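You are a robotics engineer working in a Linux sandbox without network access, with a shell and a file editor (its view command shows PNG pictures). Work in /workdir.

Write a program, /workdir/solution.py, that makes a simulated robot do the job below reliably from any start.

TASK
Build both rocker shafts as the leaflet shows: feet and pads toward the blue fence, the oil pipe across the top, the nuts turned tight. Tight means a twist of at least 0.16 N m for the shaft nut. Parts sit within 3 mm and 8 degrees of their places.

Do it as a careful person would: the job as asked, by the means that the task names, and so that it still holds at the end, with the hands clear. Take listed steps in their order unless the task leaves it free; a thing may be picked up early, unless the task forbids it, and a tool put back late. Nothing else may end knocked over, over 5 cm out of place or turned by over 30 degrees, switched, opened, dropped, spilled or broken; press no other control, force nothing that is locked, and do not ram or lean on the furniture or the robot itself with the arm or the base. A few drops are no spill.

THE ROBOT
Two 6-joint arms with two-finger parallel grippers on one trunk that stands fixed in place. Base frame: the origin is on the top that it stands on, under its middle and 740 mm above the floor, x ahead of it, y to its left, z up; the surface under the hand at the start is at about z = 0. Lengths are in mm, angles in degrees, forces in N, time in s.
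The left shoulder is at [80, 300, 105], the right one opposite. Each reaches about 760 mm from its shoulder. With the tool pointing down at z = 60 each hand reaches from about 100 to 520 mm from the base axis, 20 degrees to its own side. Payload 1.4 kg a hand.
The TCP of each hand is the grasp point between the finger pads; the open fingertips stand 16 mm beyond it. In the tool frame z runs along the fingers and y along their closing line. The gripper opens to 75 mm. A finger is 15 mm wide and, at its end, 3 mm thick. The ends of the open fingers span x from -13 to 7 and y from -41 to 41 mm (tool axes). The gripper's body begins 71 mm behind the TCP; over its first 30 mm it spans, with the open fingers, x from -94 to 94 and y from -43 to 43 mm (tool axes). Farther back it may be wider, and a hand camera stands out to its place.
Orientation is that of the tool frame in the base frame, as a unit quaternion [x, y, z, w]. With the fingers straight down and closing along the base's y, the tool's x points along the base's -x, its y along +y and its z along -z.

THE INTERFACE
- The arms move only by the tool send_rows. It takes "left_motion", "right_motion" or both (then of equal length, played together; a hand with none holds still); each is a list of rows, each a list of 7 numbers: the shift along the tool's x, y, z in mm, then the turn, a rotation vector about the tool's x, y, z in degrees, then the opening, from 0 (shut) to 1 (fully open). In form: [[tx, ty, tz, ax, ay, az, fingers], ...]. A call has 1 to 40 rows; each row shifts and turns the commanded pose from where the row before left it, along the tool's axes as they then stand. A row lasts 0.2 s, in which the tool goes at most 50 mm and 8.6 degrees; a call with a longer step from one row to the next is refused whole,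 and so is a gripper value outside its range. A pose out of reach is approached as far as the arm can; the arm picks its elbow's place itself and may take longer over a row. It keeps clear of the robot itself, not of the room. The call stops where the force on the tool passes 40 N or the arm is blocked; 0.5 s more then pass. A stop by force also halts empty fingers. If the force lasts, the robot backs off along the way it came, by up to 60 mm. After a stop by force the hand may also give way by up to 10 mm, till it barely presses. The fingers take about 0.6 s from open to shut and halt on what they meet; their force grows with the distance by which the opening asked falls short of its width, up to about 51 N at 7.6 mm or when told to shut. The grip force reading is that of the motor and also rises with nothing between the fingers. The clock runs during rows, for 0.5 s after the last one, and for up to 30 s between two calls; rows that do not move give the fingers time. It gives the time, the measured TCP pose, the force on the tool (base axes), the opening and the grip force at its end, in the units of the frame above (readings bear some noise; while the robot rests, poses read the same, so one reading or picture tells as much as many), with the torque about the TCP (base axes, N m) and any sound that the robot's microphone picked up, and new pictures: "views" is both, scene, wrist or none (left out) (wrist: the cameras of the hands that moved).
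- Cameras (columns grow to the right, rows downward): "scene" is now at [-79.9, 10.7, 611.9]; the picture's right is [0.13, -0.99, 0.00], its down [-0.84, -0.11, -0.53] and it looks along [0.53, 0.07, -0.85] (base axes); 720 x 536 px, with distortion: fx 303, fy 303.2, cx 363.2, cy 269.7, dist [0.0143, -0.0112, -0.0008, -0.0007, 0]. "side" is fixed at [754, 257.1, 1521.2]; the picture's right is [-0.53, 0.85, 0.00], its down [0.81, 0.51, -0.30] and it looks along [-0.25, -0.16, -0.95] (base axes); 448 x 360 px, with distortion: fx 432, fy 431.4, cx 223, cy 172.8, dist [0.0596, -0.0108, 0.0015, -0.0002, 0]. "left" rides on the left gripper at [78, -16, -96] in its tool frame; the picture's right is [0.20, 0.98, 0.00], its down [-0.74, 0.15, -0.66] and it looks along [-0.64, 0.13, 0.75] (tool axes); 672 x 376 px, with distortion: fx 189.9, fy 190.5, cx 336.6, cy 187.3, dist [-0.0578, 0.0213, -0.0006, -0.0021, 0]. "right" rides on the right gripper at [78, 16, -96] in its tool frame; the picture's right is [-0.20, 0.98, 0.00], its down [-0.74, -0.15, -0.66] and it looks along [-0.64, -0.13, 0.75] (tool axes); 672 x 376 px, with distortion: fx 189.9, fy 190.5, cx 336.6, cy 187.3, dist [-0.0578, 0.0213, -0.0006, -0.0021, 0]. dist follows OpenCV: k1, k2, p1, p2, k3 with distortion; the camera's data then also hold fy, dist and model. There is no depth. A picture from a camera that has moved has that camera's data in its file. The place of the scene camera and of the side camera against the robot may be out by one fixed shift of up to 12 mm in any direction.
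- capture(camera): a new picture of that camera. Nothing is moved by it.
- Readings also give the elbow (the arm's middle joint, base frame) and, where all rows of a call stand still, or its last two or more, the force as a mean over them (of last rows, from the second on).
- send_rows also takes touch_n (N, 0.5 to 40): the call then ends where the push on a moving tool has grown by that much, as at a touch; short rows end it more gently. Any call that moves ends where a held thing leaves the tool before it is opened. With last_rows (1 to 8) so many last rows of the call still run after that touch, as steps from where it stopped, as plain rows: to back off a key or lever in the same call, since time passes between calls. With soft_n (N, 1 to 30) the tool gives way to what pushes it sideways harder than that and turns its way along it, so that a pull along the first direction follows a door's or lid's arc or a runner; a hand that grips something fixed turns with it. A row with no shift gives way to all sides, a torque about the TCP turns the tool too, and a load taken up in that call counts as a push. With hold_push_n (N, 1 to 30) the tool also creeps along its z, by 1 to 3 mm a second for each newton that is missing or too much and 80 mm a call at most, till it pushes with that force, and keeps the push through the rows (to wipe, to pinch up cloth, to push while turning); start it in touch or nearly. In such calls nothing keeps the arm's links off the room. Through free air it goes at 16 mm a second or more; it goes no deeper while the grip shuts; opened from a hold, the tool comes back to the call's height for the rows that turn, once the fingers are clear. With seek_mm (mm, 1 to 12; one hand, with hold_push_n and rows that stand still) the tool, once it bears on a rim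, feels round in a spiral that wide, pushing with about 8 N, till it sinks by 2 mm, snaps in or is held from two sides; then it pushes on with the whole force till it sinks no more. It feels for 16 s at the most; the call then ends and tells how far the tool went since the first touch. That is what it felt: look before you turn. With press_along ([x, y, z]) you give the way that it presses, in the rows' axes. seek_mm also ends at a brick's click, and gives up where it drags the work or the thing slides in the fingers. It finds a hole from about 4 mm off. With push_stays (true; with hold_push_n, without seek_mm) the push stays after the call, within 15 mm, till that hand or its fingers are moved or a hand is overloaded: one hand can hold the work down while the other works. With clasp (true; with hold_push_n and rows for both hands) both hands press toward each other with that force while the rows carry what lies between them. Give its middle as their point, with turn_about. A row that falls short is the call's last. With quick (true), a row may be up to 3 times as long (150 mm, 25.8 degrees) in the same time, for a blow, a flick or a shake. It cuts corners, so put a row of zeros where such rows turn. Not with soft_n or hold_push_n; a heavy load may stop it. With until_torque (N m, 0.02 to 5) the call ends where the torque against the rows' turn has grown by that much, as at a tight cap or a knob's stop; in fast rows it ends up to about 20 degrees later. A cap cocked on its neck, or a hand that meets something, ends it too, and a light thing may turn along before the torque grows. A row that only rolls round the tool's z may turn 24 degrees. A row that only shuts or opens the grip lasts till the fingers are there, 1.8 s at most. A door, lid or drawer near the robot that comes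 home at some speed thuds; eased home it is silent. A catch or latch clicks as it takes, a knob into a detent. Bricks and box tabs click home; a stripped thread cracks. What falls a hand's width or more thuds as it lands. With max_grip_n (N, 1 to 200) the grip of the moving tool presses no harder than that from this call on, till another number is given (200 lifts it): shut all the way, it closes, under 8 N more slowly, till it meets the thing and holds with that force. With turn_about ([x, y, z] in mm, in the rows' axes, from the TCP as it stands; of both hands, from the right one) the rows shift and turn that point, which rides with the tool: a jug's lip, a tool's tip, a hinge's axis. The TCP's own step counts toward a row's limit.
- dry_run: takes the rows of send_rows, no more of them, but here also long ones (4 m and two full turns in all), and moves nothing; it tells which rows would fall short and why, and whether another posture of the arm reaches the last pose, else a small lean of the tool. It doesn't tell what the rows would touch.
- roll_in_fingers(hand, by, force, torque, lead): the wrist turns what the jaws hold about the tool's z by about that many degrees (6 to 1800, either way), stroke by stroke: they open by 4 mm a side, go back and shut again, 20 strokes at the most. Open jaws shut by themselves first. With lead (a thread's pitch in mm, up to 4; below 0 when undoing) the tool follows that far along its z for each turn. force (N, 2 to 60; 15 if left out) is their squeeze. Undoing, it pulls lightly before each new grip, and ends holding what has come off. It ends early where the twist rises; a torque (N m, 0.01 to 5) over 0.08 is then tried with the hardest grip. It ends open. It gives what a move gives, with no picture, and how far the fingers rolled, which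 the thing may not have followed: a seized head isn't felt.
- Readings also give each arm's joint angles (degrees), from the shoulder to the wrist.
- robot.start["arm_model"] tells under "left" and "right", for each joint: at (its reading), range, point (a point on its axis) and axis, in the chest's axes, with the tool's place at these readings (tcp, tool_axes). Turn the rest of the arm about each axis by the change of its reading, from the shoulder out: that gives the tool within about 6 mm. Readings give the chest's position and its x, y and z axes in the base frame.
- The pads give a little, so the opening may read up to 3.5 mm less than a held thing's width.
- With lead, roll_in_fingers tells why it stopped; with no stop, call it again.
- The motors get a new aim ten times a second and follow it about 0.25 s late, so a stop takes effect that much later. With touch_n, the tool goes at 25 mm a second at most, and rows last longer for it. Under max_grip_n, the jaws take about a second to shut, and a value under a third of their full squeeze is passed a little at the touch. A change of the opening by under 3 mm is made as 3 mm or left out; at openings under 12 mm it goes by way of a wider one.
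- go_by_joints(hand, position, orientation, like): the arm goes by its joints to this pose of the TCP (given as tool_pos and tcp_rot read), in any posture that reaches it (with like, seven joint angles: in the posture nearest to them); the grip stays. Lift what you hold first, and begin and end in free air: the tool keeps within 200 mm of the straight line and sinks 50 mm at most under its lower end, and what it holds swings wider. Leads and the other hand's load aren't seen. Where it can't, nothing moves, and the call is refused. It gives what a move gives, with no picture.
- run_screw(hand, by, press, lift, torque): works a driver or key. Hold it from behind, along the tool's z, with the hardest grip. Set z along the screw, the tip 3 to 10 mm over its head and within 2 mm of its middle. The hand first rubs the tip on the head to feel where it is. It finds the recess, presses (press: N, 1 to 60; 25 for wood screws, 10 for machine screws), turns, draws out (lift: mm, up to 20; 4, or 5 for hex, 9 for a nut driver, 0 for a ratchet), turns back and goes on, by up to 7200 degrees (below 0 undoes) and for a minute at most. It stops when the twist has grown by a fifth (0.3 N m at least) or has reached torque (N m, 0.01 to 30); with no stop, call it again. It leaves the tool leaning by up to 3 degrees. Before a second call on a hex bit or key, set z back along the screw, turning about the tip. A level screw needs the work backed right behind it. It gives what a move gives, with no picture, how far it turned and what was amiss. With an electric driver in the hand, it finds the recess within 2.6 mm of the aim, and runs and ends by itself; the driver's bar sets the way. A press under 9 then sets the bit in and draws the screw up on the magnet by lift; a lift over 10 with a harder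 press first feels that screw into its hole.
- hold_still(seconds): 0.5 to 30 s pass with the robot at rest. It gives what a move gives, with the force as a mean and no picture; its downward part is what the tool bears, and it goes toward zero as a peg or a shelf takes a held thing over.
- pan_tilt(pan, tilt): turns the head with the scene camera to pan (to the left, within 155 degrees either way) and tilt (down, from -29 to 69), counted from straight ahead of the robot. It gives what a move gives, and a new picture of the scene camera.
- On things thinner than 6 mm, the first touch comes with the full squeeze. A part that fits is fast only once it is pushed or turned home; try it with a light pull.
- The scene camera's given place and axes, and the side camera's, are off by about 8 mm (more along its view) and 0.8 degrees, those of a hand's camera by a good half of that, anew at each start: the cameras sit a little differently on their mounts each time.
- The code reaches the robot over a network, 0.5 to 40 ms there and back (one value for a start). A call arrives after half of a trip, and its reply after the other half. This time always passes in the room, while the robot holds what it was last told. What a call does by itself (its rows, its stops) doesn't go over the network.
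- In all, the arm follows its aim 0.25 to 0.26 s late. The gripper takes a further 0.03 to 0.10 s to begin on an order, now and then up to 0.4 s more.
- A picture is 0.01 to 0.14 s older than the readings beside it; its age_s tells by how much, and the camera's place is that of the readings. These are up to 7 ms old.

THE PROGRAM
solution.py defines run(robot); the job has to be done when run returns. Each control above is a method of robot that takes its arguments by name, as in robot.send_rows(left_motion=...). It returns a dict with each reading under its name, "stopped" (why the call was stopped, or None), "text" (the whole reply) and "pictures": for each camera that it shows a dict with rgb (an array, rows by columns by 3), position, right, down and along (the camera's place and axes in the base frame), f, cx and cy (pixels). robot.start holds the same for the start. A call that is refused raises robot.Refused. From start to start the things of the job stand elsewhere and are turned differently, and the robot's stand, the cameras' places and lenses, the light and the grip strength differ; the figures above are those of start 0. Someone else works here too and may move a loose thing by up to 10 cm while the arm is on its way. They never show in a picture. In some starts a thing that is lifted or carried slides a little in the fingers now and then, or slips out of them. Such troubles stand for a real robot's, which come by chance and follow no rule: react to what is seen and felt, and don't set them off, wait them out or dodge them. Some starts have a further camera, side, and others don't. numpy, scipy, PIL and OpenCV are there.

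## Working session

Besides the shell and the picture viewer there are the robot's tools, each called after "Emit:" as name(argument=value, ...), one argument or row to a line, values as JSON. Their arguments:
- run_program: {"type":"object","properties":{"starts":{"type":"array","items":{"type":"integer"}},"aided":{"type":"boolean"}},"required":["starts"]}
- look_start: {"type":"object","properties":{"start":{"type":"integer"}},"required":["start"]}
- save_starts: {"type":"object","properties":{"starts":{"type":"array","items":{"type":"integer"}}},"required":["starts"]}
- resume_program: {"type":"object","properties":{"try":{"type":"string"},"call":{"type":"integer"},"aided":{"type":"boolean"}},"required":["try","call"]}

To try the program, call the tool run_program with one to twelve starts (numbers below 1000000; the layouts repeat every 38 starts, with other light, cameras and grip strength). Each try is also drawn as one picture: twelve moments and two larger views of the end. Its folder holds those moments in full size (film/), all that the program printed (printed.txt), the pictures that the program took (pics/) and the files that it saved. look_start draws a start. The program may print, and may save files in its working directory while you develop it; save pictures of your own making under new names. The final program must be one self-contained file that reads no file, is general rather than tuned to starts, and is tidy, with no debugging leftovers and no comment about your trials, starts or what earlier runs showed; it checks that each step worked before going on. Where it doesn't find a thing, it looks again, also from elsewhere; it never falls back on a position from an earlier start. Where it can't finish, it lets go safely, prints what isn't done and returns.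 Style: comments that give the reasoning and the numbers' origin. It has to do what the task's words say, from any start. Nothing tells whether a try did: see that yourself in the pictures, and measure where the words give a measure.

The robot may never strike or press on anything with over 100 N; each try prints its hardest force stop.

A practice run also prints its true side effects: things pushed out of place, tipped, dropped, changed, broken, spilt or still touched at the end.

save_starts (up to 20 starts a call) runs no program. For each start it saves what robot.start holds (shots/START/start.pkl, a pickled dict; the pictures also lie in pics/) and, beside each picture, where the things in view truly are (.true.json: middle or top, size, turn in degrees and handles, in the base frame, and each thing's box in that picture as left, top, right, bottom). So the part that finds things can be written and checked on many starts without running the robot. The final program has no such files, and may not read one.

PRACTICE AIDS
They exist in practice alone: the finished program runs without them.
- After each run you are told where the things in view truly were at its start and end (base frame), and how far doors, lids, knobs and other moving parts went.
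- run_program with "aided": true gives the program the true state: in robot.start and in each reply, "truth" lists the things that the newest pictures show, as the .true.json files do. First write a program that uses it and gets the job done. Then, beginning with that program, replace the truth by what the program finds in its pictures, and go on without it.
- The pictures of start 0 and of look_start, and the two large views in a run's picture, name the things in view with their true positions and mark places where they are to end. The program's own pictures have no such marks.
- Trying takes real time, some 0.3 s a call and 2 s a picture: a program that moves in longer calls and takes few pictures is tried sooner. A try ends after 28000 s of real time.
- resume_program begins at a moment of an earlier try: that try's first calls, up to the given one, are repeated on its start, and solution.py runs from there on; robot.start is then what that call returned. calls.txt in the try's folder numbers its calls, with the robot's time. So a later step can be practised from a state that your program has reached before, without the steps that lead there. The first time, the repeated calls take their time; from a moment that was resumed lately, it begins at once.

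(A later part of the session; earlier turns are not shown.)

```bash
cd /workdir; grep -n -E "TROUBLE|STOP|SNAP" runs/024_start22/notes.txt | head -20; awk '$2>="p33"' runs/024_start22/notes.txt | sed -n '1,1p' >/dev/null; sed -n '/SNAP 1[0-9][0-9] 2 /,/SNAP [0-9]* 5 /p' runs/024_start22/notes.txt | cut -c1-170 | grep -v found | head -90; grep -h "chosen" runs/024_start*/notes.txt | grep -v None | awk '{print $(NF-0), $0}' | awk '$1>0' | cut -c1-150 | head -50
```

```text
42:  48 p18  SNAP 48 0 clock [135.8]
68:  94 p27  SNAP 94 1 clock [226.8]
86: 122 p33  SNAP 122 2 clock [285.6]
107: 150 p40  TROUBLE the washer isn't on its seat
191: 239 p67  SNAP 239 3 clock [573.1]
264: 293 p87  SNAP 293 4 clock [685.9]
290: 341 p96  SNAP 341 5 clock [774.1]
308: 376 p102 SNAP 376 6 clock [834.4]
329: 405 p109 TROUBLE the sleeve isn't on its seat
338: 425 p115 SNAP 425 7 clock [949.8]
355: 453 p121 SNAP 453 8 clock [992.4]
380: 493 p130 SNAP 493 9 clock [1060.2]
397: 516 p136 SNAP 516 10 clock [1099.5]
469: 571 p156 SNAP 571 11 clock [1247.5]
526: 601 p170 TROUBLE no washer is in sight
594: 655 p191 TROUBLE no washer is in sight
662: 707 p212 TROUBLE no washer is in sight
730: 761 p233 TROUBLE no washer is in sight
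798: 816 p254 TROUBLE no washer is in sight
866: 868 p275 TROUBLE no washer is in sight
 122 p33  SNAP 122 2 clock [285.6]
 122 p33  survey []
 122 p33  plan washer direct 20.57 ideal 22.98
 122 p33    chosen 20.57 left [ 451.6 -131.2] pitch 40 heading -0.00 to [361.  170.4] -59.40 drop 16.10
 127 p34    see washer [-0.3 -0.1 -0.5  0.  -0.  -0.   4.5  0.5  0. ] 0.88 colour 0.00
 130 p35    see washer [ 0.2 -0.  -0.2  0.  -0.  -0.   0.5 -0.1  0. ] 0.88 colour 0.30
 132 p35    grasp off [ 0.4  0.1 -0.6 -0.1 -0.2  0. ] gap 30.00
 134 p36    load [-0.1  0.1 -0.2  0.   0.7 -0. ] 0.84 12.25 slid [-0.  -0.   0.  -0.   0.1 -0. ] 0.83 12.10
 136 p37    load [-0.  -0.   0.1 -0.   0.   0. ] 0.80 11.16 slid [-0. -0. -0. -0.  0.  0.] 0.80 11.16
 136 p37    fixture [-0.4 -0.1  0.5 -0.   0.1 -0.1] 0.75 269
 139 p38    load [ 0.  -0.  -0.2  0.   0.4 -0. ] 0.85 9.97 slid [ 0.3  0.3  0.8 -0.1 -9.3 -0. ] 0.65 6.12
 139 p38    fixture [-0.6 -1.5  0.9  0.1 -0.1 -0. ] 0.78 273
 140 p38    entry [  1.3   0.4 130.1  -0.1  -0.7  -0.1] [ 3.5 -2.8  2.7]
 141 p38    down 104.12 [  2.1  -1.3 105.   -0.   -0.6  -0.6] [0.3 0.9 3.2]
 142 p38    down 78.10 [ 1.8 -0.9 81.4 -0.2 -0.4 -0.7] [-0.4 -1.3  5.7]
 145 p38  lookout left 0.86 246.90
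 148 p39    fixture [-0.5  1.5 -0.1 -0.2 -0.1  0. ] 0.75 231
 148 p39    seated washer 62.00 [-0.5 -0.5 -0.5 -0. ] 0.33 20 colour 0.61
 148 p39  lookout left 0.81 162.42
 150 p40    fixture [ 0.  -0.6 -0.8 -0.  -0.1 -0. ] 0.72 225
 150 p40    seated washer 62.00 [1.1 0.3 1.3 0. ] 0.31 19 colour 0.42
 150 p40  TROUBLE the washer isn't on its seat
 167 p45  lookout left 0.51 827.02
 170 p46    fixture [-0.  -1.2  0.4  0.3 -0.1  0. ] 0.63 155
 170 p46    seated washer 62.00 [ 0.7  0.4 -0.6 -0. ] 0.55 17 colour 0.24
 170 p46  lookout left 0.85 367.51
 172 p47    fixture [-0.5  0.4 -1.  -0.2 -0.2 -0.1] 0.70 169
 172 p47    seated washer 62.00 [ 0.2 -0.3 -0.2 -0. ] 0.21 19 colour 0.62
 172 p47  survey [('was', 3, 3, 4)]
 172 p47  lookout left 0.14 762.31
 175 p48    fixture [0. 0. 0. 0. 0. 0.] 0.00 0
 175 p48  survey [('was', 3, 3, 4)]
 175 p48  lookout left 0.11 928.23
 177 p49    fixture [ 0.3 -0.2  0.1  0.   0.  -0. ] 0.51 28
 177 p49  survey [('was', 3, 3, 4)]
 177 p49  lookout left 0.09 800.38
 179 p50    fixture [-0.3 -0.4 -0.   0.  -0.1  0. ] 0.76 122
 179 p50  survey [('was', 3, 3, 4)]
 179 p50  lookout left 0.09 195.69
 181 p51    fixture [-0.3 -0.3 -0.   0.1 -0.2  0. ] 0.82 27
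 181 p51  survey [('was', 3, 3, 4)]
 181 p51  lookout left 0.07 865.68
 183 p52    fixture [ 0.8  0.3 -0.  -0.3 -0.1 -0.1] 0.42 117
 183 p52  survey [('was', 3, 3, 4)]
 183 p52  lookout left 0.06 410.49
 185 p53    fixture [ 0.3  0.5 -0.6 -0.1 -0.  -0.1] 0.83 62
 185 p53  survey [('was', 3, 3, 4)]
 185 p53  lookout right 0.06 474.74
 189 p54    fixture [0. 0. 0. 0. 0. 0.] 0.00 0
 189 p54  survey [('was', 3, 3, 4)]
 189 p54  lookout right 0.06 742.29
 191 p55    fixture [ 0.  -1.9  0.   0.  -0.  -0.2] 0.73 202
 191 p55  survey [('was', 3, 3, 4)]
 191 p55  lookout right 0.07 349.28
 193 p56    fixture [ 0.1 -0.6 -0.2  0.3  0.2 -0.2] 0.76 363
 193 p56  survey [('was', 3, 3, 4)]
 193 p56  lookout right 0.06 226.08
 195 p57    fixture [-0.1  0.1 -0.4  0.  -0.  -0. ] 0.71 229
 195 p57  survey [('was', 3, 3, 4)]
 195 p57  lookout right 0.07 315.90
 197 p58    fixture [-0.5 -0.6  0.2 -0.  -0.   0.2] 0.72 269
 197 p58  survey [('was', 3, 3, 4)]
 197 p58  lookout right 0.07 321.17
 199 p59    fixture [ 0.2  0.2 -0.3 -0.1  0.1 -0.1] 0.68 233
 199 p59  survey [('was', 3, 3, 4)]
 199 p59  lookout right 0.06 113.92
 201 p60    fixture [-0.  -0.1 -0.   0.   0.1 -0. ] 0.71 235
 201 p60  survey [('was', 3, 3, 4)]
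 201 p60  lookout right 0.07 156.79
 203 p61    fixture [ 0.2 -0.1 -0.2  0.2  0.   0.1] 0.68 166
 203 p61  plan washer direct 20.42 ideal 22.98
 203 p61    chosen 20.42 left [453.2 -71.1] pitch 40 heading -0.00 to [361.  170.4] 0.60 drop 16.10
 208 p62    see washer [-0.1 -0.  -0.3  0.  -0.  -0.   3.5  1.   0. ] 0.89 colour 0.00
 214 p63    see washer [ 0.2  0.   0.1 -0.  -0.  -0.   0.2 -0.1  0. ] 0.86 colour 0.30
 219 p63    grasp off [ 0.1  0.5  1.4 -0.3 -0.3  0.1] gap 30.00
 221 p64    load [ 0.2 -0.2 -0.2 -0.1  1.9  0.1] 0.84 11.46 slid [ 0.  -0.  -0.  -0.  -0.1  0. ] 0.85 11.57
 223 p65    load [-0.  -0.   0.3 -0.  -0.4 -0. ] 0.85 11.89 slid [ 0.4 -0.1  1.2 -0.1 -6.5  0.1] 0.77 11.49
 223 p65    fixture [ 0.7 -0.8  0.6 -0.1 -0.   0. ] 0.69 208
 226 p66    load [-0.1  0.   0.  -0.  -0.8 -0. ] 0.87 10.68 slid [-0.1  0.   0.1 -0.  -0.3 -0. ] 0.86 10.59
 226 p66    fixture [-0.8  1.7  0.5 -0.3 -0.1 -0.2] 0.71 224
 231 p66    entry [  2.1  -1.4 130.7  -0.   -1.   -0.1] [ 4.1 -0.7  2.2]
 232 p66    down 104.39 [  2.4   0.3 105.9  -0.1  -0.6   0.1] [ 0.9 -0.6  1.7]
 233 p66    down 78.10 [ 2.9 -0.  83.9 -0.2 -0.9  0.1] [-1.9  1.4  7.3]
 236 p66  lookout left 0.85 244.77
 239 p67    fixture [-0.1 -0.3 -0.7 -0.1 -0.   0. ] 0.70 187
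 239 p67    seated washer 62.00 [-0.4 -0.2 -0.  -0. ] 0.78 19 colour 0.00
 239 p67  SNAP 239 3 clock [573.1]
 239 p67  survey [('was', 2, 2, 3)]
 239 p67  lookout left 0.06 840.27
 241 p68    fixture [-0.4 -0.1  0.3  0.4 -0.2 -0.1] 0.77 113
42.10   50 p19    chosen 18.40 left [236.5 -18.3] pitch 25 heading 85.00 to [356.2 115.6] -89.81 drop 42.10
34.10   95 p28    chosen 18.98 left [ 171.1 -152.1] pitch 35 heading 90.00 to [356.7 -14.4] -89.81 drop 34.10
16.10  127 p34    chosen 20.98 right [ 447.4 -189. ] pitch 40 heading -0.00 to [356.2 115.6] 15.19 drop 16.10
32.10  154 p40    chosen 22.48 right [ 447.1 -126.9] pitch 25 heading -0.00 to [356.7 -14.4] 15.19 drop 32.10
4.10  206 p49    chosen 21.48 left [ 325.3 -223.2] pitch 40 heading 25.00 to [356.2 115.6] -89.81 drop 4.10
4.10  232 p57    chosen 21.48 right [ 324.4 -222.7] pitch 40 heading 155.00 to [356.2 115.6] -89.81 drop 4.10
4.10  262 p63    chosen 17.43 left [377.6 287.9] pitch 40 heading 25.00 to [356.7 -14.4] -89.81 drop 4.10
8.10  494 p113   chosen 13.97 right [172.5 247.1] pitch 40 heading 167.50 to [356.7 -14.4] -89.81 drop 8.10
8.10  519 p119   chosen 8.98 right [172.5 246.9] pitch 25 heading 167.50 to [356.7 -14.4] -89.81 drop 8.10
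42.10   67 p21    chosen 18.98 left [ 295.  -127.3] pitch 25 heading 90.00 to [361.  170.4] -89.40 drop 42.10
34.10   94 p27    chosen 17.04 right [ 313.3 -219. ] pitch 35 heading 95.00 to [362.4  40.4] -89.40 drop 34.10
16.10  122 p33    chosen 20.57 left [ 451.6 -131.2] pitch 40 heading -0.00 to [361.  170.4] -59.40 drop 16.10
16.10  203 p61    chosen 20.42 left [453.2 -71.1] pitch 40 heading -0.00 to [361.  170.4] 0.60 drop 16.10
28.10  267 p81    chosen 20.98 right [ 454.3 -194.6] pitch 30 heading -0.00 to [362.4  40.4] 15.60 drop 28.10
4.10  313 p90    chosen 20.48 left [ 351.5 -200. ] pitch 40 heading 25.00 to [361.  170.4] -89.40 drop 4.10
4.10  341 p96    chosen 21.48 left [380.9 604.6] pitch 40 heading 25.00 to [362.4  40.4] -89.40 drop 4.10
42.10   48 p18    chosen 14.91 left [181.2 116.4] pitch 25 heading 80.00 to [354.3 120.2] -89.23 drop 42.10
34.10   78 p24    chosen 17.98 right [ 326.3 -142. ] pitch 35 heading 90.00 to [356.1  -9.8] -89.23 drop 34.10
16.10  111 p30    chosen 21.98 right [ 448.4 -183.3] pitch 40 heading -0.00 to [354.3 120.2] 30.77 drop 16.10
28.10  143 p36    chosen 21.98 right [ 450.1 -309.3] pitch 30 heading -0.00 to [356.1  -9.8] 15.77 drop 28.10
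24.10  170 p42    chosen 15.90 left [387.8 326.6] pitch 35 heading 25.00 to [354.3 120.2] -89.23 drop 24.10
4.10  201 p48    chosen 20.48 left [243.9 481.4] pitch 40 heading 25.00 to [356.1  -9.8] -89.23 drop 4.10
42.10   60 p25    chosen 19.98 left [ 155.9 -142.1] pitch 25 heading 90.00 to [363.2 124.1] -89.29 drop 42.10
38.10   89 p31    chosen 17.98 right [ 531.7 -382.4] pitch 30 heading 95.00 to [364.8  -5.8] -89.29 drop 38.10
16.10  123 p37    chosen 21.98 right [ 457.8 -240.4] pitch 40 heading -0.00 to [363.2 124.1] 30.71 drop 16.10
32.10  149 p43    chosen 22.48 right [ 458.4 -302.7] pitch 25 heading -0.00 to [364.8  -5.8] 15.71 drop 32.10
4.10  209 p57    chosen 21.48 left [ 179.3 -189.4] pitch 40 heading 25.00 to [363.2 124.1] -89.29 drop 4.10
4.10  245 p63    chosen 21.48 left [282.7 494.9] pitch 40 heading 25.00 to [364.8  -5.8] -89.29 drop 4.10
```

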